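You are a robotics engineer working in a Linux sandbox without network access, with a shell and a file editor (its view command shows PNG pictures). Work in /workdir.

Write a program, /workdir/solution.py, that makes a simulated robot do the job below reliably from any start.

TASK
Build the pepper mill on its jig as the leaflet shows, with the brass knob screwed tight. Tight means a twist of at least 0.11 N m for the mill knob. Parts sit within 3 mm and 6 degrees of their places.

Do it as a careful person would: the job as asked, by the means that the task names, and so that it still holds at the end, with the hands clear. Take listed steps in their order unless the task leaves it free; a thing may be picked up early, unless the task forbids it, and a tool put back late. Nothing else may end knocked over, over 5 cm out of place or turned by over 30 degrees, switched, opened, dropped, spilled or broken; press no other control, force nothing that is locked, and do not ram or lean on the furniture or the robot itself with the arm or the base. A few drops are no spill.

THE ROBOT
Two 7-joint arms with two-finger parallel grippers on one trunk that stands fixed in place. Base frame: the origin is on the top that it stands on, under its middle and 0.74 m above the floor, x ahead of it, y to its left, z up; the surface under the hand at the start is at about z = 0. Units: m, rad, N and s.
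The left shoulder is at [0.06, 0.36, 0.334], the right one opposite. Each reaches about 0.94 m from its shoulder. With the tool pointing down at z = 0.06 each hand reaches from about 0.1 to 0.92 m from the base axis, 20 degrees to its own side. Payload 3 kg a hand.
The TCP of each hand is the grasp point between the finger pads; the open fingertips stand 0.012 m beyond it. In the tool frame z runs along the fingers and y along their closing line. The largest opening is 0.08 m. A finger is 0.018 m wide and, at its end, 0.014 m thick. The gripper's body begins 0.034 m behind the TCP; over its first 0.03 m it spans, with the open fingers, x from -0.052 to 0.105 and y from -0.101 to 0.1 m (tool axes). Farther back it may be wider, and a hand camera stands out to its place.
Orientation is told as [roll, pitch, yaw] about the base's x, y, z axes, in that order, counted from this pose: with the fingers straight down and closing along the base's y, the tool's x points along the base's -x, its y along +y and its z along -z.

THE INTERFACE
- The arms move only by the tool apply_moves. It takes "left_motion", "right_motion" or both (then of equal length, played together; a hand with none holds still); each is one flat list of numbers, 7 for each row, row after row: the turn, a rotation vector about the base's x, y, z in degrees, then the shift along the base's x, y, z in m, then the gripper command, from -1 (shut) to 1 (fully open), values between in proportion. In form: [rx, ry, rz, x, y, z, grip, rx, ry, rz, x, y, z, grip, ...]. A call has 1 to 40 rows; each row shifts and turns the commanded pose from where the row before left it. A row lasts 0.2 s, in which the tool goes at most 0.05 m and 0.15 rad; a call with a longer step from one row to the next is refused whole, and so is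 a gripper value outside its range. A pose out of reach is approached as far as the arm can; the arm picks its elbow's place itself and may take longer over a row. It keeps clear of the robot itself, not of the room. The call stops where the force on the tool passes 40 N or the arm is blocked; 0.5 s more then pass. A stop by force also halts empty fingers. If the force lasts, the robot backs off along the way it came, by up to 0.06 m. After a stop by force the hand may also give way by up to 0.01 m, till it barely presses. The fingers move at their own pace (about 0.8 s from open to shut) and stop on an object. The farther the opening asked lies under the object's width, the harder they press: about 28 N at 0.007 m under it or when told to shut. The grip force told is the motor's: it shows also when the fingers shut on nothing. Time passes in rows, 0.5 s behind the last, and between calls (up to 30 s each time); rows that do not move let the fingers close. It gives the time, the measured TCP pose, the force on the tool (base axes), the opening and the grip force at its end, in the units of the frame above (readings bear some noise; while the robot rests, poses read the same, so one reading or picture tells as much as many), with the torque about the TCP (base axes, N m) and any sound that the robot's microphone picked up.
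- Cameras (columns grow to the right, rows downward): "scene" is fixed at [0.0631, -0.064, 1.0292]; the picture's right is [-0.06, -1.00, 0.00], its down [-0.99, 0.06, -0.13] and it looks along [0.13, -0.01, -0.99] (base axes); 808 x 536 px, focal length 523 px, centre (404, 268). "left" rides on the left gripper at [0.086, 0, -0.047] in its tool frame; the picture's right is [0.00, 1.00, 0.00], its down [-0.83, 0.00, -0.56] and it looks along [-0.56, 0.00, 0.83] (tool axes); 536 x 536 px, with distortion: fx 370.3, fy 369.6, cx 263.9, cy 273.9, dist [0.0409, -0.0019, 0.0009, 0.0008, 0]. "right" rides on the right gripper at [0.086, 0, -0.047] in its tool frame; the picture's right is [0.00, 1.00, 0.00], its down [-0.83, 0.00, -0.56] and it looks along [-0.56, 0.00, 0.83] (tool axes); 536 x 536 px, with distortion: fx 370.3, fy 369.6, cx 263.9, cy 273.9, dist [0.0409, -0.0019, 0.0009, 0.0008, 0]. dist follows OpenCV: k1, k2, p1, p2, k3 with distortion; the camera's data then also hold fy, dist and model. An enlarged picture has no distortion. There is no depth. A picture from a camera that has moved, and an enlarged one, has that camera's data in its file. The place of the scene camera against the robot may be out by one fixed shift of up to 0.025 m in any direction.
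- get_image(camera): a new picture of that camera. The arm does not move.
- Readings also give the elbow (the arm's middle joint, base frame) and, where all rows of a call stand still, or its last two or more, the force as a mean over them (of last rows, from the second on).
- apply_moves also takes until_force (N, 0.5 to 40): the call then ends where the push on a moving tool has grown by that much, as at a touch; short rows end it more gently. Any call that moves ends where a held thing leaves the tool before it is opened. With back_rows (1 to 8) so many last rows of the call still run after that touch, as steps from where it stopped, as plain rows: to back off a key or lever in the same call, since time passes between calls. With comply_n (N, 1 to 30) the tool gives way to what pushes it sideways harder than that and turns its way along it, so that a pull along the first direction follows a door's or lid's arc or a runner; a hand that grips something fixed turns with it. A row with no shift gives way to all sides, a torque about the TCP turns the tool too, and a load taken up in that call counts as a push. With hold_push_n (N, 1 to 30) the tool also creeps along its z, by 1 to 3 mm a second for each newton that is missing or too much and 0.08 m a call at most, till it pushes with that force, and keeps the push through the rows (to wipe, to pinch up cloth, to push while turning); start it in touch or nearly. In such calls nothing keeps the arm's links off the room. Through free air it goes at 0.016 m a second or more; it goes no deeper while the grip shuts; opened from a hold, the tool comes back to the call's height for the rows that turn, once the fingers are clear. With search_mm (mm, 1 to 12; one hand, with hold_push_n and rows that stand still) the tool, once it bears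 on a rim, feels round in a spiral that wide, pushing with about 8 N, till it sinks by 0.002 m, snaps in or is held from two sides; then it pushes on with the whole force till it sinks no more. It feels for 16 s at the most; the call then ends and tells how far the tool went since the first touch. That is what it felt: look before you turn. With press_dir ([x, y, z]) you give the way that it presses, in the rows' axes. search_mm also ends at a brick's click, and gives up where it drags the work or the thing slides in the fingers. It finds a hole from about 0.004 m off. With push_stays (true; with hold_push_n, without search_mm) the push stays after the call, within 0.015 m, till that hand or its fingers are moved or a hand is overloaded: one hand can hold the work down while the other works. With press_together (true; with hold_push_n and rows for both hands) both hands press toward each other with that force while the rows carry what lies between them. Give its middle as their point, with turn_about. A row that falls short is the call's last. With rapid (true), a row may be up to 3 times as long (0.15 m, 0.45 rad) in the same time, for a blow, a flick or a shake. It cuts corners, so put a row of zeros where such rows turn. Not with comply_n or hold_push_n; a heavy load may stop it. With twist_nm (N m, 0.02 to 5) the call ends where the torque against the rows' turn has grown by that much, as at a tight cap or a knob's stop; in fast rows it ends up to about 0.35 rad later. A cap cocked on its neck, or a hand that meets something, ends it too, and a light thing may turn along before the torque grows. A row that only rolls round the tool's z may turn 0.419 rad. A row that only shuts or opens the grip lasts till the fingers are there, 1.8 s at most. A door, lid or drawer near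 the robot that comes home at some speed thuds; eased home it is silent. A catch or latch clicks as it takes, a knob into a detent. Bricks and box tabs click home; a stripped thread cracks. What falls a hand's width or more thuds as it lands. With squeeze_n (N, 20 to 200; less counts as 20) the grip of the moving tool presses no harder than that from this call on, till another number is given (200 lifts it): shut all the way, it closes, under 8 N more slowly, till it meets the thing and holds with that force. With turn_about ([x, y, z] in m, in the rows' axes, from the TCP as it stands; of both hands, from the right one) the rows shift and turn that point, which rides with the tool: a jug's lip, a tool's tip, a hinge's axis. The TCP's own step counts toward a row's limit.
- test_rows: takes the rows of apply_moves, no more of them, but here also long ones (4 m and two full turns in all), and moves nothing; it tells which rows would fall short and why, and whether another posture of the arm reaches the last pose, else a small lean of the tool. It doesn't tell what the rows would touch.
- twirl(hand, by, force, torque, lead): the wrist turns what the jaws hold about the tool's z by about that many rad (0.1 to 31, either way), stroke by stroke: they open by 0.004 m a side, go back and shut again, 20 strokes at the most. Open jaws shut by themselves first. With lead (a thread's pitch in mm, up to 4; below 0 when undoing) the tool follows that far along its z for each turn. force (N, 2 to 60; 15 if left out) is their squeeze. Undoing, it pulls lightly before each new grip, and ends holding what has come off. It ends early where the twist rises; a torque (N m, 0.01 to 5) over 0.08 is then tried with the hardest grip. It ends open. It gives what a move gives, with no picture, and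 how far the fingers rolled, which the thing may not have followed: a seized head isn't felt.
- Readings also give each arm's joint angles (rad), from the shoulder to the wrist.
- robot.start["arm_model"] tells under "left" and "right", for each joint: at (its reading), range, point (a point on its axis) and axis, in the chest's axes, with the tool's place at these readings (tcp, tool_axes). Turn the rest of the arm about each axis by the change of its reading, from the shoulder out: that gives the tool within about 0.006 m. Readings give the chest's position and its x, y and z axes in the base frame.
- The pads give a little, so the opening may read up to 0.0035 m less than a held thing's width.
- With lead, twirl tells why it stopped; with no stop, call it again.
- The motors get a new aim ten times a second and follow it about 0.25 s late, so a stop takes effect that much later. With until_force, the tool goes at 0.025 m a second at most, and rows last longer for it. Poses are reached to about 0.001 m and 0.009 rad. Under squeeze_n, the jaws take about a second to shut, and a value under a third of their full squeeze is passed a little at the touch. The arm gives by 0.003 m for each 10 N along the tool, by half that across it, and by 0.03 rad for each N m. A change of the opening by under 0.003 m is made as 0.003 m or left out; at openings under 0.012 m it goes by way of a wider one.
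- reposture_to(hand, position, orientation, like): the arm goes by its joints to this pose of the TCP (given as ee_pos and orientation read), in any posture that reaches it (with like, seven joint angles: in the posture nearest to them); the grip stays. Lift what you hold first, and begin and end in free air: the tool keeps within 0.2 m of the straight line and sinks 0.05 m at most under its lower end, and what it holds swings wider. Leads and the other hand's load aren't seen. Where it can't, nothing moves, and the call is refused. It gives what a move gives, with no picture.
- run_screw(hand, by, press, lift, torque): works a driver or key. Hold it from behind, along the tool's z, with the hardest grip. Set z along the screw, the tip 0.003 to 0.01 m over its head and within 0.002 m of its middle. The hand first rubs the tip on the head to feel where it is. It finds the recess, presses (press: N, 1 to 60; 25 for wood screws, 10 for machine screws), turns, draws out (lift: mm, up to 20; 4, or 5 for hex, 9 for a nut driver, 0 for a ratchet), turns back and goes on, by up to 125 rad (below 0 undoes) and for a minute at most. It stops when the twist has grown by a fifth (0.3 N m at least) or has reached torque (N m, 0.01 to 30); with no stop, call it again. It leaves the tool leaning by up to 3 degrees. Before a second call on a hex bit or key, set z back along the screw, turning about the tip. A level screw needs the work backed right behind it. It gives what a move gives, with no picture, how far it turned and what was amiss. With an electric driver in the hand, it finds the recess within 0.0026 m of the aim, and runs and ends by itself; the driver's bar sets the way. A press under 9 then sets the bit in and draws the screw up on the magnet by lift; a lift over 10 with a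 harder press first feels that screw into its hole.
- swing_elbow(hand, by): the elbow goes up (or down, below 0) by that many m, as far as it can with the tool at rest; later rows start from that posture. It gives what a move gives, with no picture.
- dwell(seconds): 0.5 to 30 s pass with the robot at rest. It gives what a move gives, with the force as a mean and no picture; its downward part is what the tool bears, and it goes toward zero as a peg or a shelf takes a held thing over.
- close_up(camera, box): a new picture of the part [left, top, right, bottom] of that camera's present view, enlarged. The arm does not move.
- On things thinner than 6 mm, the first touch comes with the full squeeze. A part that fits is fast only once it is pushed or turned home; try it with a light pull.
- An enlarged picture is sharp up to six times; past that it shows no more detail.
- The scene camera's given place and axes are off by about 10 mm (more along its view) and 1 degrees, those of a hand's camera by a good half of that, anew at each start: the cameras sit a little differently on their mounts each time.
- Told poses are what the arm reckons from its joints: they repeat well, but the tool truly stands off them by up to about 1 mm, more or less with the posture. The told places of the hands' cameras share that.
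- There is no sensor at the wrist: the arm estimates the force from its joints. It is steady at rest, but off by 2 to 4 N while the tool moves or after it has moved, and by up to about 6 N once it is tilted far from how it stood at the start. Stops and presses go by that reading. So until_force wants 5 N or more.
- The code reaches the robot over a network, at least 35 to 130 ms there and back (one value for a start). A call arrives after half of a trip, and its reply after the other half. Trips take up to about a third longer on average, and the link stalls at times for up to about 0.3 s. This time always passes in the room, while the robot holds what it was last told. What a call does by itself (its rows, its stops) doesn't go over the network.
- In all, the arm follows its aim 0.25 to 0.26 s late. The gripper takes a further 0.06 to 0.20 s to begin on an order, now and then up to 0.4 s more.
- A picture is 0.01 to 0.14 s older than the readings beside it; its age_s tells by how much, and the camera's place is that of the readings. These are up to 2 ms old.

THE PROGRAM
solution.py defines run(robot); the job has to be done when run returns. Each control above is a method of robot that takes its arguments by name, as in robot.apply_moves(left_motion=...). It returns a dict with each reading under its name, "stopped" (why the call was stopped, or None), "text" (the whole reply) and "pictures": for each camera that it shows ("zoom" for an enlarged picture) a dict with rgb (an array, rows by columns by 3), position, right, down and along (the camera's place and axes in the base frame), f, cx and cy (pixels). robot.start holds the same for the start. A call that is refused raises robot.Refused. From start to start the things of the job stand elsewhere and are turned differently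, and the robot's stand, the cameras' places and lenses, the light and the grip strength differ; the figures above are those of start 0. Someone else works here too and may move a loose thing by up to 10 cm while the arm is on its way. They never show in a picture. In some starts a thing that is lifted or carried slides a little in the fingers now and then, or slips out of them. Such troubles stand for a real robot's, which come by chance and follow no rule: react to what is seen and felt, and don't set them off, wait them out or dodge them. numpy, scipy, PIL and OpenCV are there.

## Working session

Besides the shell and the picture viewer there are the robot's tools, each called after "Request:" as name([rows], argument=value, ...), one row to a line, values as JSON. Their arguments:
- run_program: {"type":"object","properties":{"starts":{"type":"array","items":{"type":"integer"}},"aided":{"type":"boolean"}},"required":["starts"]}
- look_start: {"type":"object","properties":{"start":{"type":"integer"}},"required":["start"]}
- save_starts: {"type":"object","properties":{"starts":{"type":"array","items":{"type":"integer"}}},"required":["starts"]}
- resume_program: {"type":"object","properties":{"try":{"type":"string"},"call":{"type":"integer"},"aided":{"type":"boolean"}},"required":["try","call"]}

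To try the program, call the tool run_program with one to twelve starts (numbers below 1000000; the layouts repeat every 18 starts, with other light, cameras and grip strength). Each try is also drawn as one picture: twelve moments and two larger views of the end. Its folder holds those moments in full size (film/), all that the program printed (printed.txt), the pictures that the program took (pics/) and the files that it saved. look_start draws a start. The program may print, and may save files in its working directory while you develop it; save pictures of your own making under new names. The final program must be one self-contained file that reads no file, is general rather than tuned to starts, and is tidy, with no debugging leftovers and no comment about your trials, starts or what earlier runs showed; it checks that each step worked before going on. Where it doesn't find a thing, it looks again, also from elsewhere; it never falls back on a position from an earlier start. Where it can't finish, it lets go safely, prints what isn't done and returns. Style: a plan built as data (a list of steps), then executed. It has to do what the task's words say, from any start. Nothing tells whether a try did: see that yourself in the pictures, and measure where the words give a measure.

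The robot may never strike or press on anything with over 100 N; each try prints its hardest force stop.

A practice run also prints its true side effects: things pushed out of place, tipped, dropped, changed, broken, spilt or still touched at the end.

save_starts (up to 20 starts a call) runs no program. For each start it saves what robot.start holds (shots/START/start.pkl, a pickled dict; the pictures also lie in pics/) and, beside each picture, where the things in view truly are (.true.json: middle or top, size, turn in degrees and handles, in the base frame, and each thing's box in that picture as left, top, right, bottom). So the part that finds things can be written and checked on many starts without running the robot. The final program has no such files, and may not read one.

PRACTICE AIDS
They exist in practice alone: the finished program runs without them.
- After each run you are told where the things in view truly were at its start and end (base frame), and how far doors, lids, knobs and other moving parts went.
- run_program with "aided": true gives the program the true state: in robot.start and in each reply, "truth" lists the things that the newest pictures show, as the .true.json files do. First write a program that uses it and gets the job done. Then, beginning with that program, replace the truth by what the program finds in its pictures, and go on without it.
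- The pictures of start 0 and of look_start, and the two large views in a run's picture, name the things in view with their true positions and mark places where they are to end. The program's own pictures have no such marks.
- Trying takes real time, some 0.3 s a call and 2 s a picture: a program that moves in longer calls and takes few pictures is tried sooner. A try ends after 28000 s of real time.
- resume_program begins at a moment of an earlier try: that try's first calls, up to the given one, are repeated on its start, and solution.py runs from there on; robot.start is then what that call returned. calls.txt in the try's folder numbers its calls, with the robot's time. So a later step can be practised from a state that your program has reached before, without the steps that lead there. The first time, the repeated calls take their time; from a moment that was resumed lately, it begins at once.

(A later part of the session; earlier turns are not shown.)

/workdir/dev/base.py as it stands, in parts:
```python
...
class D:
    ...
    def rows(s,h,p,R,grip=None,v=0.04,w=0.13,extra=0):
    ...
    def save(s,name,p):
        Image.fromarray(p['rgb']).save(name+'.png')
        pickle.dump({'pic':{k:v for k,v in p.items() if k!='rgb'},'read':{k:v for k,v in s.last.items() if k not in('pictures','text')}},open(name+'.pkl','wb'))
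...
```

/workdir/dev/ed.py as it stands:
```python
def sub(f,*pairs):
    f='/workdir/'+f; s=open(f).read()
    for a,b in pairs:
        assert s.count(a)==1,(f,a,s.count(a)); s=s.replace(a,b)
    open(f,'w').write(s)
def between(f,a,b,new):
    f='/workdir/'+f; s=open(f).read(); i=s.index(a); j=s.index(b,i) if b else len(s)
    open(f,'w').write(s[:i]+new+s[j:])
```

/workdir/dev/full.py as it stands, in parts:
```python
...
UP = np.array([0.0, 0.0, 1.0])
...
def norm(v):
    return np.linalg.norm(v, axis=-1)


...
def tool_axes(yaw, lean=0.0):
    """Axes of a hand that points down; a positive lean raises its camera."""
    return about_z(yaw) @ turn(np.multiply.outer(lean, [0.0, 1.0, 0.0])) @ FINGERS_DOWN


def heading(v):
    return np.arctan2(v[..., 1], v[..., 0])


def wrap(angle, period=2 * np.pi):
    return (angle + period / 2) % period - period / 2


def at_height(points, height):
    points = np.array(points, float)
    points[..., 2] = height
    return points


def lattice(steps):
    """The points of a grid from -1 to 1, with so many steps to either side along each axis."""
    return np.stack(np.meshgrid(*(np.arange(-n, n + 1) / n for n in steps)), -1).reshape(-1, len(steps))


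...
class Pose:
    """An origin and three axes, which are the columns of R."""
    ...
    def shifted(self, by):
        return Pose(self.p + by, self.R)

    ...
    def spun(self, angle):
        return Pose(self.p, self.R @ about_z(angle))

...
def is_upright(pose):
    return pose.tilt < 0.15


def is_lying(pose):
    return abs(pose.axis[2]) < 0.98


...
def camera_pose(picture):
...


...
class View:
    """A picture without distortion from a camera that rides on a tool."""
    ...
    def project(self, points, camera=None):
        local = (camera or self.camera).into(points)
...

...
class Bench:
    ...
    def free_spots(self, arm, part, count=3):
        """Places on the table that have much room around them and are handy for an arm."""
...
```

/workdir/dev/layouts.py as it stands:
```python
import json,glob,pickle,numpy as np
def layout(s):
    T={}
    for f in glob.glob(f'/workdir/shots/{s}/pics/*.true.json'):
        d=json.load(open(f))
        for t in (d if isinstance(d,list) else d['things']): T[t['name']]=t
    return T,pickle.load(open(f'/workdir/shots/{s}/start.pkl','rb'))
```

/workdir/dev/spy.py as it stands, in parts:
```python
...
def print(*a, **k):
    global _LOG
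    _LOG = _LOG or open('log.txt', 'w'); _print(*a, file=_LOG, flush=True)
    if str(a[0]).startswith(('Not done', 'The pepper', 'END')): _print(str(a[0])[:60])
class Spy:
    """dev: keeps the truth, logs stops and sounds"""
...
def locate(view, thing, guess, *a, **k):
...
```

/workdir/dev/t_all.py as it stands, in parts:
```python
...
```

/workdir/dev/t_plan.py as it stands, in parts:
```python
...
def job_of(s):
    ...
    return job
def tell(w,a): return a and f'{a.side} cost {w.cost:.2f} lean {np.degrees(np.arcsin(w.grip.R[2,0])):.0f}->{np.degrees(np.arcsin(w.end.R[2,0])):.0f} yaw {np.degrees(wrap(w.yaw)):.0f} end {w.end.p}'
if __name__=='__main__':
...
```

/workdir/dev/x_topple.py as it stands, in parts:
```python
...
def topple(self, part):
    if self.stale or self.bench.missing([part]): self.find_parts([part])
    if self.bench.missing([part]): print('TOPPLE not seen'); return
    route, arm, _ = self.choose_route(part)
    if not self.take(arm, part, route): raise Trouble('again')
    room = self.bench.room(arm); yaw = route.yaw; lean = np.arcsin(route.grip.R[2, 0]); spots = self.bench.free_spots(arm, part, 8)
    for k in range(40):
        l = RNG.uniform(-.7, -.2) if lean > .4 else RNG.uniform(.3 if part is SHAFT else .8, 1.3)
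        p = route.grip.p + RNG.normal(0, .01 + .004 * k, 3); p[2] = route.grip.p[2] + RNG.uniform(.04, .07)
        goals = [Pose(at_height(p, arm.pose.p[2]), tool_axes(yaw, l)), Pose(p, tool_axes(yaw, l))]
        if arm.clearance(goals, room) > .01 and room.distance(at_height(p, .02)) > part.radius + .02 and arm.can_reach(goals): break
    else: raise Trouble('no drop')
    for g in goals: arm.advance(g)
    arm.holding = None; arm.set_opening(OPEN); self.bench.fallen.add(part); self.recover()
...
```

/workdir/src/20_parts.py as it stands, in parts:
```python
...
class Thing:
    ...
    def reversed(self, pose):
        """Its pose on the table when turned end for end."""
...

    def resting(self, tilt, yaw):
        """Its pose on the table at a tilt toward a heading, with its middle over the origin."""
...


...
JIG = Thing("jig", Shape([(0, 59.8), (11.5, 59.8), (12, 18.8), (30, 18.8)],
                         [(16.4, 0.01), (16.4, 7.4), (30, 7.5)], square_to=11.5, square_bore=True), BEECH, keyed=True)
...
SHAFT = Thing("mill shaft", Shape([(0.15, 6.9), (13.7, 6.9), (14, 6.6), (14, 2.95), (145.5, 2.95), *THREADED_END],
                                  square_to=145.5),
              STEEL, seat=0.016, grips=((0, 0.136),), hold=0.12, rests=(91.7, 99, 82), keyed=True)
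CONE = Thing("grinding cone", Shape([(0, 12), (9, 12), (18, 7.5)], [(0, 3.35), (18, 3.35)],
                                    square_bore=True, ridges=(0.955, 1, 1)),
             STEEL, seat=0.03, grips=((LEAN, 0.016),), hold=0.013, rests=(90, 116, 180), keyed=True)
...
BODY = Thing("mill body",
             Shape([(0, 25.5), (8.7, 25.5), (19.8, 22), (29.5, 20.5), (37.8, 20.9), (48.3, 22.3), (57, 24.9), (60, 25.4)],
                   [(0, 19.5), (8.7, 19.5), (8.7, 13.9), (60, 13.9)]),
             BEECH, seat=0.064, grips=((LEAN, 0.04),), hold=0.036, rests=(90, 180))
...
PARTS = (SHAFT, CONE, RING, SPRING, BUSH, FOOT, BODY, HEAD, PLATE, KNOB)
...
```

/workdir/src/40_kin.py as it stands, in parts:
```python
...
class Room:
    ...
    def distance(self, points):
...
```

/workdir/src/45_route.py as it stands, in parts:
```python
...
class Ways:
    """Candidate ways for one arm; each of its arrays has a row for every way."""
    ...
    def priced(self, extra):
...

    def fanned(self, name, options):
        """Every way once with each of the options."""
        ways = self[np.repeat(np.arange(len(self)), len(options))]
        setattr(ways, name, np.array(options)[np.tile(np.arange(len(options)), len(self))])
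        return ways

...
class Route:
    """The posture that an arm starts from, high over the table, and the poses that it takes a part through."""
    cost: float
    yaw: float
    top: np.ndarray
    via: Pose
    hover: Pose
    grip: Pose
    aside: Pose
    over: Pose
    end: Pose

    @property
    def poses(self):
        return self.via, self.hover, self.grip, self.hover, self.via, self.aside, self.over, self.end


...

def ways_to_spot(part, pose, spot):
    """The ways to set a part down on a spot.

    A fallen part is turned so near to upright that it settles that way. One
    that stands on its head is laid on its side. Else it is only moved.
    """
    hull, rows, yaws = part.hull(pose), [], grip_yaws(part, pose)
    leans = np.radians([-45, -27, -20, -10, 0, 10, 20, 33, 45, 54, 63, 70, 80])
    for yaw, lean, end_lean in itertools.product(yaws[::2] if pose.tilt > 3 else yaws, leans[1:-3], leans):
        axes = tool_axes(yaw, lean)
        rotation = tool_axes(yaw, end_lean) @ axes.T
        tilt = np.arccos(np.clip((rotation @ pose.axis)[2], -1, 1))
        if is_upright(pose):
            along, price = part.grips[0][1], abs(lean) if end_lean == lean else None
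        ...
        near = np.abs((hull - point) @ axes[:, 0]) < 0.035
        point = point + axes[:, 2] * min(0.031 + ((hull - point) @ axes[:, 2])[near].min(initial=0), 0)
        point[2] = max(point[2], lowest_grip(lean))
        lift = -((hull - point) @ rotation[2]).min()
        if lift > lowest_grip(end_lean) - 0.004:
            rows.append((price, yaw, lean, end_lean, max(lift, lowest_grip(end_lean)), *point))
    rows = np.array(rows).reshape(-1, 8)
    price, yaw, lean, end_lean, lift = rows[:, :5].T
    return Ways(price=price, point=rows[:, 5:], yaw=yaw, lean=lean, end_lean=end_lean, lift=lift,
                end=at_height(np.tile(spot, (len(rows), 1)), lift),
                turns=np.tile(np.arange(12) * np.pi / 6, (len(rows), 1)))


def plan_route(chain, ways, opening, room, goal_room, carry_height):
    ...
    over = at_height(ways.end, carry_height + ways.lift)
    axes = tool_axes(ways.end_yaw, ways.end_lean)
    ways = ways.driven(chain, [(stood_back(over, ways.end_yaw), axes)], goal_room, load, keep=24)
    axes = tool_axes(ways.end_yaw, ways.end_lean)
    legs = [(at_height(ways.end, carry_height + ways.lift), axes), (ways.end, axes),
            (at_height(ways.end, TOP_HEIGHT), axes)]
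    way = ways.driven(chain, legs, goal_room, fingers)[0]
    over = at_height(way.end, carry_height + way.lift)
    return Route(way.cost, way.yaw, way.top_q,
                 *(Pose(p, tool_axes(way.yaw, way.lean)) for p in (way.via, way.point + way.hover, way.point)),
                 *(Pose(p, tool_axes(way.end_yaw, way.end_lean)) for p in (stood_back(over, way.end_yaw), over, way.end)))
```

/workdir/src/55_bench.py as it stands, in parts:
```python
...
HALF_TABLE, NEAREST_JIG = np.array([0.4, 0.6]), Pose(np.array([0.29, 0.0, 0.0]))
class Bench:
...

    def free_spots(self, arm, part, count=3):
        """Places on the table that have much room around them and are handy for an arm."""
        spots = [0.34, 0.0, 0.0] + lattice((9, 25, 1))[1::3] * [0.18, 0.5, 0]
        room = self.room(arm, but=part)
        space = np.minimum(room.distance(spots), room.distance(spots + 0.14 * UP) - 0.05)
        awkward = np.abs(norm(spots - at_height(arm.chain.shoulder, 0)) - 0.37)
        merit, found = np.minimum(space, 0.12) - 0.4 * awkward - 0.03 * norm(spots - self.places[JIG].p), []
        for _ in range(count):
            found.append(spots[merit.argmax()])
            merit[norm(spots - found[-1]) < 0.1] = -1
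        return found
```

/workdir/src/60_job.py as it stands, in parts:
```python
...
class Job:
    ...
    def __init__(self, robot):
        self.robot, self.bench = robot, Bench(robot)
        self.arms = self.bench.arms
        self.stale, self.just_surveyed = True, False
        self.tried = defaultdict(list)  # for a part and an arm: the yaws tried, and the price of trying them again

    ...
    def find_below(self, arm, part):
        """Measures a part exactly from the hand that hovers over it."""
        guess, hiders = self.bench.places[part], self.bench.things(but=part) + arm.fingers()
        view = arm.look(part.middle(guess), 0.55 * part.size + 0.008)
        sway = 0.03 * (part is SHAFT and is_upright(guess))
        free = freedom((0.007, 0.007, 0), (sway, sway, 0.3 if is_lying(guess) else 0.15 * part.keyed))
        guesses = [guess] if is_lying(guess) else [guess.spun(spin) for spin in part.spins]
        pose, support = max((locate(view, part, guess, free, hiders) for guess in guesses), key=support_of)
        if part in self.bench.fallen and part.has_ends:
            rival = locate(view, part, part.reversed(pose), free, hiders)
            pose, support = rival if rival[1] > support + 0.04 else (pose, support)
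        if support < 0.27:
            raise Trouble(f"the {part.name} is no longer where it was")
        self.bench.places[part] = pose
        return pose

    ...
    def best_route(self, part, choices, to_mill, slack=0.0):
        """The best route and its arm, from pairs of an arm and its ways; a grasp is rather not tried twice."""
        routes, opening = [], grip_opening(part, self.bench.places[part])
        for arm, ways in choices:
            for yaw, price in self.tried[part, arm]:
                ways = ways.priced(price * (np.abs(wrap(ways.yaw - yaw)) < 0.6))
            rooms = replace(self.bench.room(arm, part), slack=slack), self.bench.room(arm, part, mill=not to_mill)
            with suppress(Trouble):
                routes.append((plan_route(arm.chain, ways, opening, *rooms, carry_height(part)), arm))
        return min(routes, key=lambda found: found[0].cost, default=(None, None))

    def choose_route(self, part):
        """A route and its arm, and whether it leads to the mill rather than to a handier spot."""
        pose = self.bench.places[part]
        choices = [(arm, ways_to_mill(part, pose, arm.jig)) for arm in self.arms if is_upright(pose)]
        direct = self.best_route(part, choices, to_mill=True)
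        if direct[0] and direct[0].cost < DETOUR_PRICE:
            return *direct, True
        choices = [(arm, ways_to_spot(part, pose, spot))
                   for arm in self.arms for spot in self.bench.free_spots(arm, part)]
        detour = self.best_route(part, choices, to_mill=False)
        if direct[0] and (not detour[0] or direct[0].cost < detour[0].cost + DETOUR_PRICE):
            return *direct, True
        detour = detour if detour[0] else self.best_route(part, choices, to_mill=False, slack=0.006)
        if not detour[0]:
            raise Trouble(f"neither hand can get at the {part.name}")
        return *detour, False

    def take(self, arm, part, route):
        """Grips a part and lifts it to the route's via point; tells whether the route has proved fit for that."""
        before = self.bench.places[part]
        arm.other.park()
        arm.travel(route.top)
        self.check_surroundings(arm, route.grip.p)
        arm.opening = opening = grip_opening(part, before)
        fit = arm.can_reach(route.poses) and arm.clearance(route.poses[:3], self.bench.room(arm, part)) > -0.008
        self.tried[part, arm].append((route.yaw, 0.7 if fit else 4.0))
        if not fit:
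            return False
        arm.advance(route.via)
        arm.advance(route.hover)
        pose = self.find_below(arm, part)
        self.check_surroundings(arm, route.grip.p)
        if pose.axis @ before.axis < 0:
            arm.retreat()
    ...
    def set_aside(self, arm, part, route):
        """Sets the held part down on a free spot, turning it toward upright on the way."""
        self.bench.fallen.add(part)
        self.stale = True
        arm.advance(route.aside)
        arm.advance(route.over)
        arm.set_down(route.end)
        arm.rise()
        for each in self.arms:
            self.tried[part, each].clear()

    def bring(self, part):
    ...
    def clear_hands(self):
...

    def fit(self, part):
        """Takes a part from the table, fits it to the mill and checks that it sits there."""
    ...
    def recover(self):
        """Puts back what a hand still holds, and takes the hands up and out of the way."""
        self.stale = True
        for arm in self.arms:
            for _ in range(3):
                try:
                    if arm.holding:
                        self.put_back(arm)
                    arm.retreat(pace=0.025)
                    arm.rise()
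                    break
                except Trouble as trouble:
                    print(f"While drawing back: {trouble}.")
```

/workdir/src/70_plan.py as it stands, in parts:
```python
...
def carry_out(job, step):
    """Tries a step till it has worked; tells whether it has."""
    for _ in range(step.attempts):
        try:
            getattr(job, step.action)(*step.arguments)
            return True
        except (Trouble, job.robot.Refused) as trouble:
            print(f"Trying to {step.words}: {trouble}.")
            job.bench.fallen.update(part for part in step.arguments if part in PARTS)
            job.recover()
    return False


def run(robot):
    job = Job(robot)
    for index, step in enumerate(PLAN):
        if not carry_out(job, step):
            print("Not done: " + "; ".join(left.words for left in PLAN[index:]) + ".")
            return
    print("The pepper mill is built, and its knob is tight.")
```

```bash
cd /workdir/dev; export OMP_NUM_THREADS=1; python3 - <<'E'
from ed import *
sub('src/60_job.py',
('# for a part and an arm: the yaws tried, and the price of trying them again','# for a part and an arm: the grips tried, and the price of another try'),
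('''            for yaw, price in self.tried[part, arm]:
                ways = ways.priced(price * (np.abs(wrap(ways.yaw - yaw)) < 0.6))
''','''            for grip, price in self.tried[part, arm]:
                ways = ways.priced(price * ways.resemble(grip))
'''),
('self.tried[part, arm].append((route.yaw, 0.7 if fit else 4.0))','self.tried[part, arm].append((route.grip, 0.7 if fit else 20.0))'),
('''        for each in self.arms:
            self.tried[part, each].clear()
''',''),
('''        guesses = [guess] if is_lying(guess) else [guess.spun(spin) for spin in part.spins]
        pose, support = max((locate(view, part, guess, free, hiders) for guess in guesses), key=support_of)
        if part in self.bench.fallen and part.has_ends:
            rival = locate(view, part, part.reversed(pose), free, hiders)
            pose, support = rival if rival[1] > support + 0.04 else (pose, support)
''','''        guesses = [guess, part.reversed(guess)] if part in self.bench.fallen and part.has_ends else [guess]
        fits = [locate(view, part, each.spun(spin), free, hiders)
                for each in guesses for spin in ((0.0,) if is_lying(each) else part.spins)]
        pose, support = max(fits, key=lambda fit: fit[1] + 0.1 * is_upright(fit[0]) + 0.02 * fit[0].axis @ guess.axis)
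'''))
sub('src/45_route.py',
('''    def fanned(self''','''    def resemble(self, grip):
        """Which of the ways take hold much as at a pose."""
        return (norm(self.point - grip.p) < 0.025) & ((tool_axes(self.yaw, self.lean) * grip.R).sum((1, 2)) > 2.92)

    def fanned(self'''),
('    yaw: float\n    top','    top'),
('Route(way.cost, way.yaw, way.top_q,','Route(way.cost, way.top_q,'))
sub('dev/spy.py',('np.degrees(wrap(w.yaw))','np.degrees(heading(np.cross(w.grip.R[:, 1], UP)))'))
sub('dev/t_plan.py',('np.degrees(wrap(w.yaw))','np.degrees(heading(np.cross(w.grip.R[:, 1], UP)))'))
sub('dev/x_topple.py',('yaw = route.yaw;','yaw = heading(np.cross(route.grip.R[:, 1], UP));'))
E
./build.sh; cat > t_lie2.py <<'E'
from t_plan import *
print(tool_axes(np.zeros(0),np.zeros(0)).shape)
for s in map(int,sys.argv[1:]):
  for p,tilt in ((SHAFT,91.7),(CONE,116),(BODY,90)):
    job=job_of(s); b=job.bench
    for x in PARTS[:PARTS.index(p)]: b.places.pop(x,None); b.built.append(x)
    a=job.arms[s%2]
    for spot in b.free_spots(a,p,2):
        out=[]; rad=heading(spot-a.chain.shoulder)
        for h in np.arange(8)*np.pi/4:
            new=b.places[p]=p.resting(np.radians(tilt),rad+h).shifted(spot)
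            w,arm=job.best_route(p,[(arm,ways_to_spot(p,new,x)) for arm in job.arms for x in b.free_spots(arm,p)],False)
            out.append(f'{w.cost:4.1f}' if w else 'none')
        print(s,p.name,spot[:2],*out,flush=True)
E
(timeout 560 python3 t_lie2.py 6 9 > /tmp/a.txt & timeout 560 python3 t_lie2.py 4 13 > /tmp/b.txt; wait); cat /tmp/a.txt /tmp/b.txt
```

```text
(0, 3, 3)
6 mill shaft [0.42 0.44]  0.4  0.3  0.5  0.9  1.9  0.7  0.3  0.3
6 mill shaft [0.34 0.5 ]  0.4  0.5  0.9  1.9  3.3  2.2  0.3  0.4
6 grinding cone [0.42 0.44]  4.1  4.1  4.2  4.6  8.3  4.5  4.3  4.5
6 grinding cone [0.34 0.5 ]  4.2  4.2  4.5  5.5  8.6  5.3  4.4  4.4
6 mill body [0.42 0.44]  0.4  0.3  0.4  0.9  2.5  1.1  0.6  0.6
6 mill body [0.34 0.5 ]  0.4  0.4  0.8  2.0  2.9  2.9  0.8  0.6
9 mill shaft [ 0.52 -0.44]  0.3  0.8  0.6  8.1  0.7  0.7  0.2  0.2
9 mill shaft [ 0.4 -0.2]  8.3  1.6  8.5  0.5  8.3  8.4  8.5  9.4
9 grinding cone [ 0.52 -0.44]  4.1  5.0  4.3  5.0  4.8  4.6  4.2  4.0
9 grinding cone [ 0.4 -0.2]  4.7  8.4  8.5  8.4  8.5  8.4  4.3  8.4
(0, 3, 3)
4 mill shaft [0.4 0.5]  0.3  0.3  0.5  0.7  1.2  0.7  0.3  0.3
4 mill shaft [0.26 0.18]  0.2  8.5  0.6  1.7  8.5  0.9  0.7  0.2
4 grinding cone [0.42 0.44]  4.2  4.1  4.2  4.6  8.3  5.3  4.4  4.5
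4 grinding cone [0.34 0.5 ]  4.2  4.2  4.5  5.5  8.6  5.3  4.5  4.4
4 mill body [0.42 0.44]  0.4  0.3  0.4  0.9  2.1  2.0  1.0  0.7
4 mill body [0.34 0.14]  0.4  0.3  1.3  1.3  2.0  1.2  1.5  1.6
13 mill shaft [ 0.36 -0.14]  0.3  0.2  0.2  0.3  3.8  1.2  0.4  0.8
13 mill shaft [ 0.28 -0.08]  0.4  1.1  0.7  0.8  8.1  0.8  0.5  0.3
```

```bash
cd /workdir/dev; python3 - <<'E'
from t_plan import *
ims=[]
for s in (10,2,13,14):
    T,st=layout(s); job=job_of(s); pic=st['pictures']['scene']; im=pic['rgb'].copy()
    v=View(pic,camera_pose(pic),Pose(np.zeros(3))); lo,hi=job.bench.top
    P=v.project(np.array([[lo[0],lo[1],0],[hi[0],lo[1],0],[hi[0],hi[1],0],[lo[0],hi[1],0]])).astype(np.int32)
    cv2.polylines(im,[P],True,(255,0,0),1); ims.append(im); print(s,job.bench.places[JIG].p)
Image.fromarray(np.vstack([np.hstack(ims[:2]),np.hstack(ims[2:])])).resize((1300,862)).save('/tmp/m.png')
E
```

```text
10 [ 0.34 -0.18  0.  ]
2 [ 0.34 -0.13  0.  ]
13 [0.34 0.12 0.  ]
14 [0.34 0.07 0.  ]
```

View /tmp/m.png

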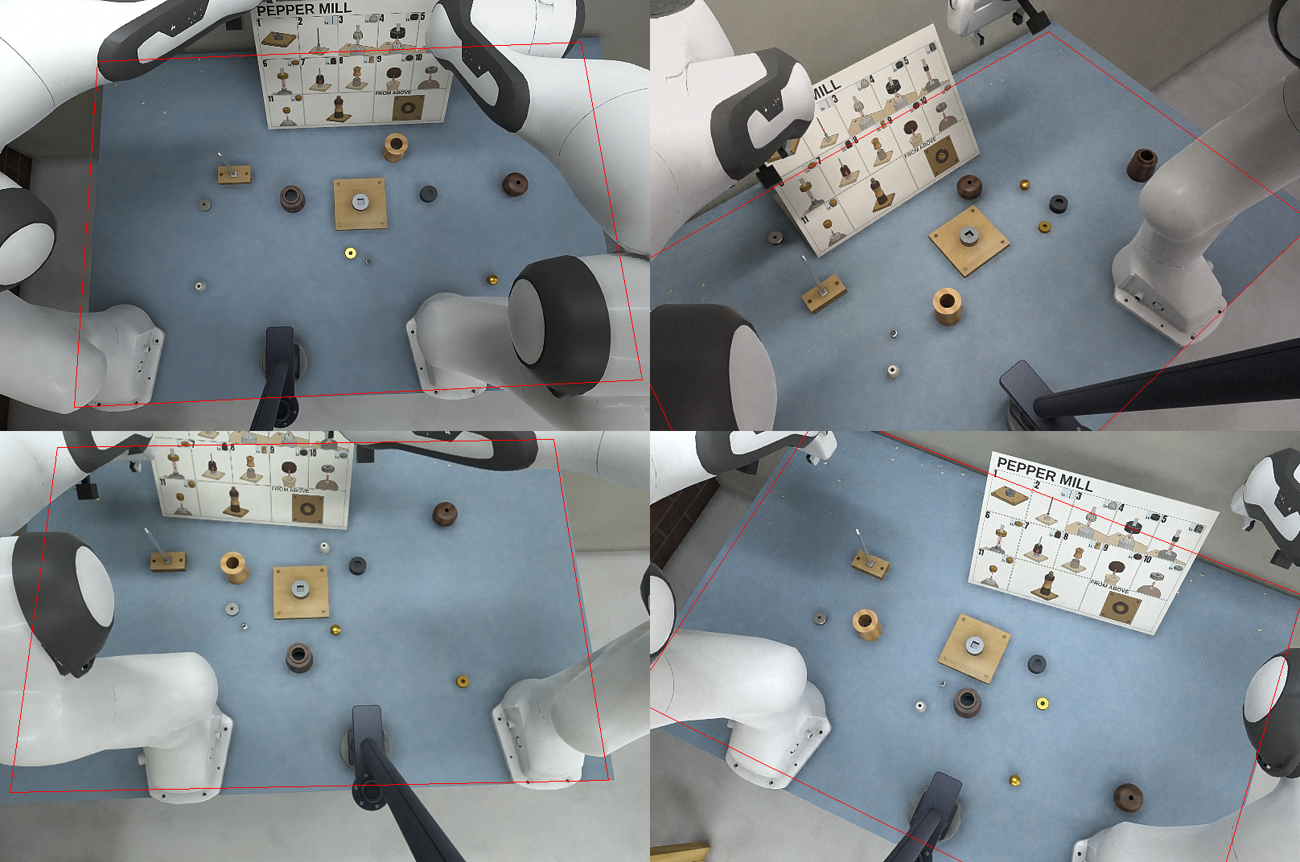

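```bash
cd /workdir/dev; export OMP_NUM_THREADS=1; python3 - <<'E'
from ed import *
between('src/55_bench.py','    def free_spots','        for _ in range(count):','''    def free_spots(self, arm, count=3):
        """Places well inside the table's edges that have much room around them and are handy for an arm."""
        spots = [0.34, self.places[JIG].p[1], 0.0] + lattice((9, 23, 1))[1::3] * [0.18, HALF_TABLE[1] - 0.14, 0]
        room = self.room(arm)
        space = np.minimum(room.distance(spots), room.distance(spots + 0.14 * UP) - 0.05)
        awkward = np.abs(norm(spots - at_height(arm.chain.shoulder, 0)) - 0.37)
        merit, found = np.minimum(space, 0.12) - 0.4 * awkward - 0.03 * norm(spots - self.places[JIG].p), []
''')
sub('src/60_job.py',
('''        choices = [(arm, ways_to_spot(part, pose, spot))
                   for arm in self.arms for spot in self.bench.free_spots(arm, part)]
''','''        choices = [(arm, ways_to_spot(part, pose, spot, heading(spot - arm.chain.shoulder)))
                   for arm in self.arms for spot in self.bench.free_spots(arm)]
'''),
('''                except Trouble as trouble:
                    print(f"While drawing back: {trouble}.")
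''','''                except Exception as trouble:
                    print(f"While drawing back: {trouble}.")
'''))
sub('src/45_route.py',
('def ways_to_spot(part, pose, spot):','def ways_to_spot(part, pose, spot, outward):'),
('''    that stands on its head is laid on its side. Else it is only moved.
''','''    that stands on its head is laid on its side. Else it is only moved, and left
    pointing outward from the arm, from where it is easiest to stand up.
'''),
('''    return Ways(price=price, point=rows[:, 5:], yaw=yaw, lean=lean, end_lean=end_lean, lift=lift,
                end=at_height(np.tile(spot, (len(rows), 1)), lift),
                turns=np.tile(np.arange(12) * np.pi / 6, (len(rows), 1)))
''','''    turns = np.where((lean == end_lean)[:, None] & is_lying(pose),
                     outward - heading(pose.axis) + np.linspace(-1, 1, 12), np.arange(12) * np.pi / 6)
    return Ways(price=price, point=rows[:, 5:], yaw=yaw, lean=lean, end_lean=end_lean, lift=lift,
                end=at_height(np.tile(spot, (len(rows), 1)), lift), turns=turns)
'''))
sub('src/70_plan.py',
('        except (Trouble, job.robot.Refused) as trouble:\n','        except Exception as trouble:\n'),
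('''            print("Not done: "''','''            with suppress(Exception):
                job.clear_hands()
            print("Not done: "'''))
sub('dev/x_topple.py',('; spots = self.bench.free_spots(arm, part, 8)',''))
sub('dev/spy.py',('''    global _LOG
''','''    global _LOG
    e = sys.exc_info()[1]
    if e and not isinstance(e, Trouble) and str(a[0]).startswith(('Trying', 'While')): a = a + ('Error', traceback.format_exc()[-900:])
'''))
E
./build.sh spy.py 2>/dev/null; cd ..; dev/build.sh dev/spy.py; cd dev; (python3 t_all.py 0 0 1 2 4 6  > /tmp/a.txt & python3 t_all.py 0 10 12 13 14 16 17 > /tmp/b.txt; wait); cat /tmp/a.txt /tmp/b.txt
```

```text
0 27s 
   grinding ring [ 0.42 -0.46] True right cost 0.00 lean 42->42 yaw -45 end [ 0.34  -0.08   0.086] 
   drive plate [0.095 0.186] True right cost 2.06 lean 42->42 yaw -30 end [ 0.34  -0.08   0.171]
1 24s 
   grinding cone [ 0.48 -0.34] True right cost 0.00 lean 42->42 yaw -60 end [0.34  0.02  0.086]
2 25s 
   drive plate [0.42 0.33] True right cost 1.20 lean 0->0 yaw -165 end [ 0.34  -0.13   0.169]
4 30s 
   mill knob [ 0.38 -0.23] True left cost 0.31 lean 0->0 yaw -60 end [ 0.34  -0.03   0.178]
6 40s 
   grinding cone [ 0.42 -0.45] True right cost 0.00 lean 42->42 yaw -15 end [ 0.29  -0.03   0.086] 
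   grinding ring [ 0.059 -0.19 ] False left cost 2.34 lean 45->45 yaw 45 end [0.5   0.35  0.016] 
   grinding ring [0.5  0.35] True left cost 0.00 lean 42->42 yaw -105 end [ 0.29  -0.03   0.086] 
   mill knob [0.5  0.35] True left cost 0.34 lean 0->0 yaw 150 end [ 0.29  -0.03   0.178]
10 22s 
   mill knob [ 0.155 -0.465] False right cost 2.40 lean 54->54 yaw -45 end [ 0.4   -0.5    0.016] 
   mill knob [ 0.4 -0.5] True right cost 0.44 lean 0->0 yaw -45 end [ 0.34  -0.18   0.178]
12 30s 
   spring [0.38 0.53] True left cost 0.00 lean 42->42 yaw -45 end [0.29  0.07  0.086] 
   mill knob [ 0.07  -0.145] False left cost 2.03 lean 45->45 yaw 0 end [0.38  0.53  0.016] 
   mill knob [0.38 0.53] True left cost 0.49 lean 0->0 yaw -30 end [0.29  0.07  0.178]
13 27s 
   grinding cone [ 0.36 -0.14] True right cost 0.00 lean 42->42 yaw -45 end [0.34  0.12  0.086]
14 25s 
   mill head [ 0.183 -0.328] False right cost 2.12 lean 54->54 yaw 15 end [ 0.36  -0.15   0.021] 
   mill head [ 0.36 -0.15] True right cost 0.00 lean 42->42 yaw -45 end [0.34  0.07  0.138] 
   mill knob [ 0.123 -0.114] True left cost 2.11 lean 0->0 yaw 75 end [0.34  0.07  0.178]
16 22s 
   spring [0.52 0.36] True left cost 0.25 lean 42->42 yaw -120 end [ 0.34  -0.08   0.086] 
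   drive plate [0.547 0.226] True left cost 2.45 lean 0->0 yaw -90 end [ 0.34  -0.08   0.169]
17 32s 
   grinding cone [0.101 0.247] False left cost 2.76 lean 54->54 yaw -60 end [0.42  0.43  0.016] 
   grinding cone [0.42 0.43] True left cost 0.00 lean 42->42 yaw 45 end [ 0.29  -0.03   0.086] 
   guide bush [0.5  0.35] True left cost 0.02 lean 42->42 yaw -105 end [ 0.29  -0.03   0.086]
```

Request:
run_program(starts=[53,68,64,60,66,54,56,55,58,67,70,57], aided=true)

```text
start 53: the program ran to its end; ended at 992 s after 485 calls; force stops 0; side effects: none; picture: runs/021_start53/film.png
truly, at the start (base frame, m): mill shaft middle [0.37, 0.26, 0.086], turned -90.0 degrees; grinding cone middle [0.101, 0.247, 0.009], turned 59.0 degrees; grinding ring middle [0.265, -0.404, 0.009], turned -52.0 degrees; spring middle [0.13, 0.148, 0.007], turned 103.0 degrees; guide bush middle [0.43, -0.015, 0.005], turned 51.0 degrees; mill foot middle [0.273, -0.19, 0.03], turned -95.0 degrees; mill body middle [0.382, 0.129, 0.03], turned -66.0 degrees; mill head middle [0.154, -0.103, 0.019], turned 94.0 degrees; drive plate middle [0.299, 0.119, 0.004], turned -47.0 degrees; mill knob middle [0.271, -0.293, 0.01], turned 25.0 degrees; mill leaflet middle [0.579, -0.03, 0.133], turned -90.0 degrees
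truly, at the end (base frame, m): mill foot middle [0.29, -0.031, 0.042], turned -93.0 degrees; mill body middle [0.289, -0.03, 0.094], turned -63.0 degrees; mill head middle [0.29, -0.03, 0.136], turned 93.0 degrees; drive plate middle [0.289, -0.03, 0.16], turned -1.0 degrees; mill knob middle [0.29, -0.03, 0.175], turned 25.0 degrees
The pepper mill is built, and its knob is tight.
END t=992 calls 485

start 68: the program ran to its end; ended at 1115 s after 517 calls; force stops 0; side effects: none; picture: runs/021_start68/film.png
truly, at the start (base frame, m): mill shaft middle [0.42, 0.36, 0.086], turned -90.0 degrees; grinding cone middle [0.179, 0.12, 0.009], turned 159.0 degrees; grinding ring middle [0.362, -0.064, 0.009], turned -131.0 degrees; guide bush middle [0.289, -0.107, 0.005], turned -1.0 degrees; mill foot middle [0.223, 0.034, 0.03], turned -148.0 degrees; mill body middle [0.286, 0.293, 0.03], turned -75.0 degrees; mill head middle [0.183, -0.328, 0.019], turned 150.0 degrees; drive plate middle [0.264, 0.403, 0.004], turned -45.0 degrees; mill knob middle [0.123, -0.114, 0.01], turned -8.0 degrees; mill leaflet middle [0.596, -0.049, 0.133], turned -83.0 degrees
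truly, at the end (base frame, m): mill shaft middle [0.34, 0.07, 0.096], turned 177.0 degrees; mill foot middle [0.341, 0.07, 0.042], turned -148.0 degrees; mill body middle [0.34, 0.07, 0.094], turned -74.0 degrees; mill head middle [0.34, 0.07, 0.136], turned 75.0 degrees; drive plate middle [0.34, 0.07, 0.16], turned -92.0 degrees; mill knob middle [0.34, 0.07, 0.175], turned 57.0 degrees
The pepper mill is built, and its knob is tight.
END t=1115 calls 517

start 64: the program ran to its end; ended at 1199 s after 569 calls; force stops 0; side effects: none; picture: runs/021_start64/film.png
truly, at the start (base frame, m): mill shaft middle [0.42, 0.11, 0.086], turned -90.0 degrees; grinding ring middle [0.357, -0.339, 0.009], turned -148.0 degrees; spring middle [0.206, -0.193, 0.007], turned 1.0 degrees; guide bush middle [0.226, -0.153, 0.005], turned 68.0 degrees; mill foot middle [0.354, -0.025, 0.03], turned 93.0 degrees; mill body middle [0.464, -0.265, 0.03], turned 135.0 degrees; mill head middle [0.368, -0.536, 0.019], turned 120.0 degrees; drive plate middle [0.352, 0.181, 0.004], turned 161.0 degrees; mill knob middle [0.155, -0.465, 0.01], turned 119.0 degrees; mill leaflet middle [0.629, -0.18, 0.133], turned -90.0 degrees
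truly, at the end (base frame, m): mill foot middle [0.34, -0.18, 0.042], turned 93.0 degrees; mill body middle [0.34, -0.18, 0.094], turned -164.0 degrees; mill head middle [0.34, -0.18, 0.136], turned 120.0 degrees; drive plate middle [0.34, -0.18, 0.16], turned -92.0 degrees; mill knob middle [0.34, -0.18, 0.175], turned 157.0 degrees
The pepper mill is built, and its knob is tight.
END t=1199 calls 569

start 60: the program ran to its end; ended at 1109 s after 510 calls; force stops 0; side effects: none; picture: runs/021_start60/film.png
truly, at the start (base frame, m): mill shaft middle [0.37, 0.26, 0.086], turned -90.0 degrees; grinding cone middle [0.398, -0.039, 0.009], turned -145.0 degrees; grinding ring middle [0.059, -0.19, 0.009], turned -83.0 degrees; guide bush middle [0.188, 0.027, 0.005], turned -156.0 degrees; mill foot middle [0.308, -0.168, 0.03], turned 131.0 degrees; mill body middle [0.135, 0.154, 0.03], turned 32.0 degrees; mill head middle [0.254, -0.366, 0.019], turned 87.0 degrees; drive plate middle [0.322, 0.178, 0.004], turned -172.0 degrees; mill knob middle [0.147, -0.189, 0.01], turned 16.0 degrees; mill leaflet middle [0.566, -0.044, 0.133], turned -91.0 degrees
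truly, at the end (base frame, m): mill foot middle [0.29, -0.03, 0.042], turned 132.0 degrees; mill body middle [0.29, -0.03, 0.094], turned 31.0 degrees; mill head middle [0.29, -0.03, 0.136], turned 87.0 degrees; drive plate middle [0.29, -0.03, 0.16], turned 180.0 degrees; mill knob middle [0.29, -0.03, 0.175], turned 19.0 degrees
The pepper mill is built, and its knob is tight.
END t=1109 calls 510

start 66: the program ran to its end; ended at 983 s after 470 calls; force stops 0; side effects: none; picture: runs/021_start66/film.png
truly, at the start (base frame, m): mill shaft middle [0.37, 0.36, 0.086], turned -90.0 degrees; grinding cone middle [0.304, 0.363, 0.009], turned -150.0 degrees; grinding ring middle [0.137, 0.076, 0.009], turned 98.0 degrees; spring middle [0.557, 0.329, 0.007], turned -93.0 degrees; guide bush middle [0.42, 0.17, 0.005], turned 138.0 degrees; mill foot middle [0.247, -0.256, 0.03], turned 130.0 degrees; mill body middle [0.263, 0.206, 0.03], turned -36.0 degrees; mill head middle [0.425, -0.009, 0.019], turned -81.0 degrees; drive plate middle [0.161, 0.159, 0.004], turned 86.0 degrees; mill knob middle [0.07, -0.145, 0.01], turned 43.0 degrees; mill leaflet middle [0.572, 0.081, 0.133], turned -90.0 degrees
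truly, at the end (base frame, m): mill shaft middle [0.29, 0.07, 0.096], turned -89.0 degrees; grinding cone middle [0.29, 0.07, 0.039], turned 180.0 degrees; spring middle [0.29, 0.07, 0.055], turned -91.0 degrees; guide bush middle [0.29, 0.07, 0.067], turned 48.0 degrees; mill foot middle [0.29, 0.07, 0.042], turned 130.0 degrees; mill body middle [0.289, 0.07, 0.094], turned -33.0 degrees; mill head middle [0.29, 0.07, 0.136], turned -49.0 degrees; drive plate middle [0.29, 0.07, 0.16], turned 89.0 degrees; mill knob middle [0.29, 0.07, 0.175], turned 75.0 degrees
The pepper mill is built, and its knob is tight.
END t=983 calls 470

start 54: the program ran to its end; ended at 994 s after 466 calls; force stops 0; side effects: none; picture: runs/021_start54/film.png
truly, at the start (base frame, m): mill shaft middle [0.42, 0.21, 0.086], turned -90.0 degrees; grinding cone middle [0.274, 0.248, 0.009], turned 67.0 degrees; grinding ring middle [0.474, -0.092, 0.009], turned 122.0 degrees; spring middle [0.44, 0.053, 0.007], turned -28.0 degrees; guide bush middle [0.125, -0.146, 0.005], turned -6.0 degrees; mill foot middle [0.323, -0.219, 0.03], turned -60.0 degrees; mill body middle [0.285, 0.087, 0.03], turned -150.0 degrees; mill head middle [0.181, -0.268, 0.019], turned 142.0 degrees; drive plate middle [0.095, 0.186, 0.004], turned 54.0 degrees; mill knob middle [0.482, -0.321, 0.01], turned 93.0 degrees; mill leaflet middle [0.624, -0.16, 0.133], turned -88.0 degrees
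truly, at the end (base frame, m): mill foot middle [0.339, -0.08, 0.042], turned -66.0 degrees; mill body middle [0.339, -0.081, 0.094], turned -150.0 degrees; mill head middle [0.339, -0.081, 0.136], turned 141.0 degrees; drive plate middle [0.339, -0.081, 0.16], turned 89.0 degrees; mill knob middle [0.339, -0.08, 0.175], turned 99.0 degrees
The pepper mill is built, and its knob is tight.
END t=994 calls 466

start 56: the program ran to its end; ended at 1357 s after 659 calls; force stops 0; side effects: none; picture: runs/021_start56/film.png
truly, at the start (base frame, m): mill shaft middle [0.42, 0.16, 0.086], turned -90.0 degrees; grinding cone middle [0.217, 0.141, 0.009], turned 97.0 degrees; grinding ring middle [0.288, -0.332, 0.009], turned 149.0 degrees; spring middle [0.272, 0.102, 0.007], turned -87.0 degrees; guide bush middle [0.267, -0.272, 0.005], turned -159.0 degrees; mill foot middle [0.24, -0.537, 0.03], turned 10.0 degrees; mill body middle [0.244, -0.002, 0.03], turned 47.0 degrees; mill head middle [0.435, -0.207, 0.019], turned 155.0 degrees; drive plate middle [0.592, 0.174, 0.004], turned -168.0 degrees; mill knob middle [0.37, -0.308, 0.01], turned 42.0 degrees; mill leaflet middle [0.596, -0.08, 0.133], turned -90.0 degrees
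truly, at the end (base frame, m): mill foot middle [0.34, -0.13, 0.042], turned 34.0 degrees; mill body middle [0.34, -0.13, 0.094], turned 45.0 degrees; mill head middle [0.34, -0.13, 0.136], turned 151.0 degrees; drive plate middle [0.341, -0.13, 0.16], turned 180.0 degrees; mill knob middle [0.34, -0.13, 0.175], turned -11.0 degrees
The pepper mill is built, and its knob is tight.
END t=1357 calls 659

start 55: the program ran to its end; ended at 987 s after 450 calls; force stops 0; side effects: none; picture: runs/021_start55/film.png
truly, at the start (base frame, m): mill shaft middle [0.42, 0.31, 0.086], turned -90.0 degrees; grinding cone middle [0.174, 0.243, 0.009], turned -100.0 degrees; grinding ring middle [0.171, -0.21, 0.009], turned 39.0 degrees; spring middle [0.332, 0.281, 0.007], turned 86.0 degrees; guide bush middle [0.403, -0.228, 0.005], turned -43.0 degrees; mill foot middle [0.165, -0.027, 0.03], turned -49.0 degrees; mill body middle [0.258, 0.164, 0.03], turned 67.0 degrees; mill head middle [0.26, -0.164, 0.019], turned 177.0 degrees; drive plate middle [0.351, 0.122, 0.004], turned -30.0 degrees; mill knob middle [0.34, -0.333, 0.01], turned -83.0 degrees; mill leaflet middle [0.597, 0.09, 0.133], turned -88.0 degrees
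truly, at the end (base frame, m): mill shaft middle [0.34, 0.02, 0.096], turned -180.0 degrees; mill foot middle [0.34, 0.02, 0.042], turned -48.0 degrees; mill body middle [0.34, 0.02, 0.094], turned 66.0 degrees; mill head middle [0.34, 0.02, 0.136], turned -179.0 degrees; drive plate middle [0.34, 0.021, 0.16], turned 0.0 degrees; mill knob middle [0.34, 0.021, 0.175], turned -83.0 degrees
The pepper mill is built, and its knob is tight.
END t=987 calls 450

start 58: the program ran to its end; ended at 989 s after 477 calls; force stops 0; side effects: none; picture: runs/021_start58/film.png
truly, at the start (base frame, m): mill shaft middle [0.42, 0.26, 0.086], turned -90.0 degrees; grinding cone middle [0.433, 0.351, 0.009], turned -144.0 degrees; grinding ring middle [0.266, 0.043, 0.009], turned 34.0 degrees; spring middle [0.407, -0.117, 0.007], turned -15.0 degrees; guide bush middle [0.34, -0.2, 0.005], turned -23.0 degrees; mill foot middle [0.18, -0.007, 0.03], turned 90.0 degrees; mill body middle [0.441, 0.154, 0.03], turned -53.0 degrees; mill head middle [0.501, -0.313, 0.019], turned 127.0 degrees; drive plate middle [0.484, 0.289, 0.004], turned 0.0 degrees; mill knob middle [0.287, -0.378, 0.01], turned 67.0 degrees; mill leaflet middle [0.615, -0.041, 0.133], turned -87.0 degrees
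truly, at the end (base frame, m): mill shaft middle [0.34, -0.03, 0.096], turned -90.0 degrees; grinding cone middle [0.34, -0.03, 0.039], turned -179.0 degrees; mill foot middle [0.34, -0.03, 0.042], turned 91.0 degrees; mill body middle [0.341, -0.03, 0.094], turned -53.0 degrees; mill head middle [0.34, -0.03, 0.136], turned 127.0 degrees; drive plate middle [0.34, -0.03, 0.16], turned -3.0 degrees; mill knob middle [0.34, -0.03, 0.175], turned 77.0 degrees
The pepper mill is built, and its knob is tight.
END t=989 calls 477

start 67: the program ran to its end; ended at 888 s after 424 calls; force stops 0; side effects: none; picture: runs/021_start67/film.png
truly, at the start (base frame, m): mill shaft middle [0.42, 0.41, 0.086], turned -90.0 degrees; grinding cone middle [0.444, 0.065, 0.009], turned -173.0 degrees; grinding ring middle [0.396, -0.007, 0.009], turned 176.0 degrees; spring middle [0.266, 0.243, 0.007], turned 64.0 degrees; guide bush middle [0.13, -0.213, 0.005], turned -159.0 degrees; mill foot middle [0.188, 0.126, 0.03], turned 162.0 degrees; mill body middle [0.39, 0.26, 0.03], turned -44.0 degrees; mill head middle [0.51, -0.209, 0.019], turned -172.0 degrees; drive plate middle [0.307, 0.27, 0.004], turned 5.0 degrees; mill knob middle [0.25, 0.049, 0.01], turned 164.0 degrees; mill leaflet middle [0.607, 0.21, 0.133], turned -97.0 degrees
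truly, at the end (base frame, m): mill shaft middle [0.339, 0.12, 0.096], turned 179.0 degrees; mill foot middle [0.34, 0.12, 0.042], turned 162.0 degrees; mill body middle [0.339, 0.12, 0.094], turned -45.0 degrees; mill head middle [0.34, 0.12, 0.136], turned -172.0 degrees; drive plate middle [0.339, 0.12, 0.16], turned -1.0 degrees; mill knob middle [0.339, 0.12, 0.175], turned 172.0 degrees
The pepper mill is built, and its knob is tight.
END t=888 calls 424

start 70: the program ran to its end; ended at 1241 s after 579 calls; force stops 0; side effects: none; picture: runs/021_start70/film.png
truly, at the start (base frame, m): mill shaft middle [0.42, 0.21, 0.086], turned -90.0 degrees; grinding cone middle [0.16, -0.009, 0.009], turned -143.0 degrees; grinding ring middle [0.249, -0.237, 0.009], turned -89.0 degrees; spring middle [0.25, -0.068, 0.007], turned 132.0 degrees; guide bush middle [0.252, 0.045, 0.005], turned -82.0 degrees; mill foot middle [0.184, -0.098, 0.03], turned 67.0 degrees; mill body middle [0.334, 0.082, 0.03], turned 131.0 degrees; mill head middle [0.083, -0.141, 0.019], turned -87.0 degrees; drive plate middle [0.547, 0.227, 0.004], turned -169.0 degrees; mill knob middle [0.431, -0.374, 0.01], turned 142.0 degrees; mill leaflet middle [0.545, -0.061, 0.133], turned -78.0 degrees
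truly, at the end (base frame, m): mill shaft middle [0.34, -0.08, 0.096], turned 0.0 degrees; mill foot middle [0.34, -0.08, 0.042], turned 101.0 degrees; mill body middle [0.34, -0.08, 0.094], turned 133.0 degrees; mill head middle [0.34, -0.08, 0.136], turned -86.0 degrees; drive plate middle [0.34, -0.08, 0.16], turned 90.0 degrees; mill knob middle [0.34, -0.08, 0.175], turned 152.0 degrees
The pepper mill is built, and its knob is tight.
END t=1241 calls 579

start 57: the program ran to its end; ended at 1047 s after 598 calls; force stops 0; side effects: none; picture: runs/021_start57/film.png
truly, at the start (base frame, m): mill shaft middle [0.42, 0.26, 0.086], turned -90.0 degrees; grinding cone middle [0.286, 0.18, 0.009], turned 152.0 degrees; grinding ring middle [0.387, -0.309, 0.009], turned 156.0 degrees; spring middle [0.344, 0.15, 0.007], turned -174.0 degrees; guide bush middle [0.237, -0.354, 0.005], turned -39.0 degrees; mill foot middle [0.419, 0.098, 0.03], turned -70.0 degrees; mill body middle [0.497, 0.326, 0.03], turned -142.0 degrees; mill head middle [0.13, -0.038, 0.019], turned -19.0 degrees; drive plate middle [0.159, 0.143, 0.004], turned -96.0 degrees; mill knob middle [0.425, -0.104, 0.01], turned -166.0 degrees; mill leaflet middle [0.621, -0.053, 0.133], turned -89.0 degrees
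truly, at the end (base frame, m): mill shaft middle [0.34, -0.03, 0.096], turned -90.0 degrees; mill foot middle [0.34, -0.03, 0.042], turned -68.0 degrees; mill body middle [0.34, -0.031, 0.094], turned -139.0 degrees; drive plate middle [0.159, 0.143, 0.004], turned -96.0 degrees; mill knob middle [0.425, -0.104, 0.01], turned -166.0 degrees
Not done: fit the mill head; fit the drive plate; fit the mi
END t=1047 calls 598
```

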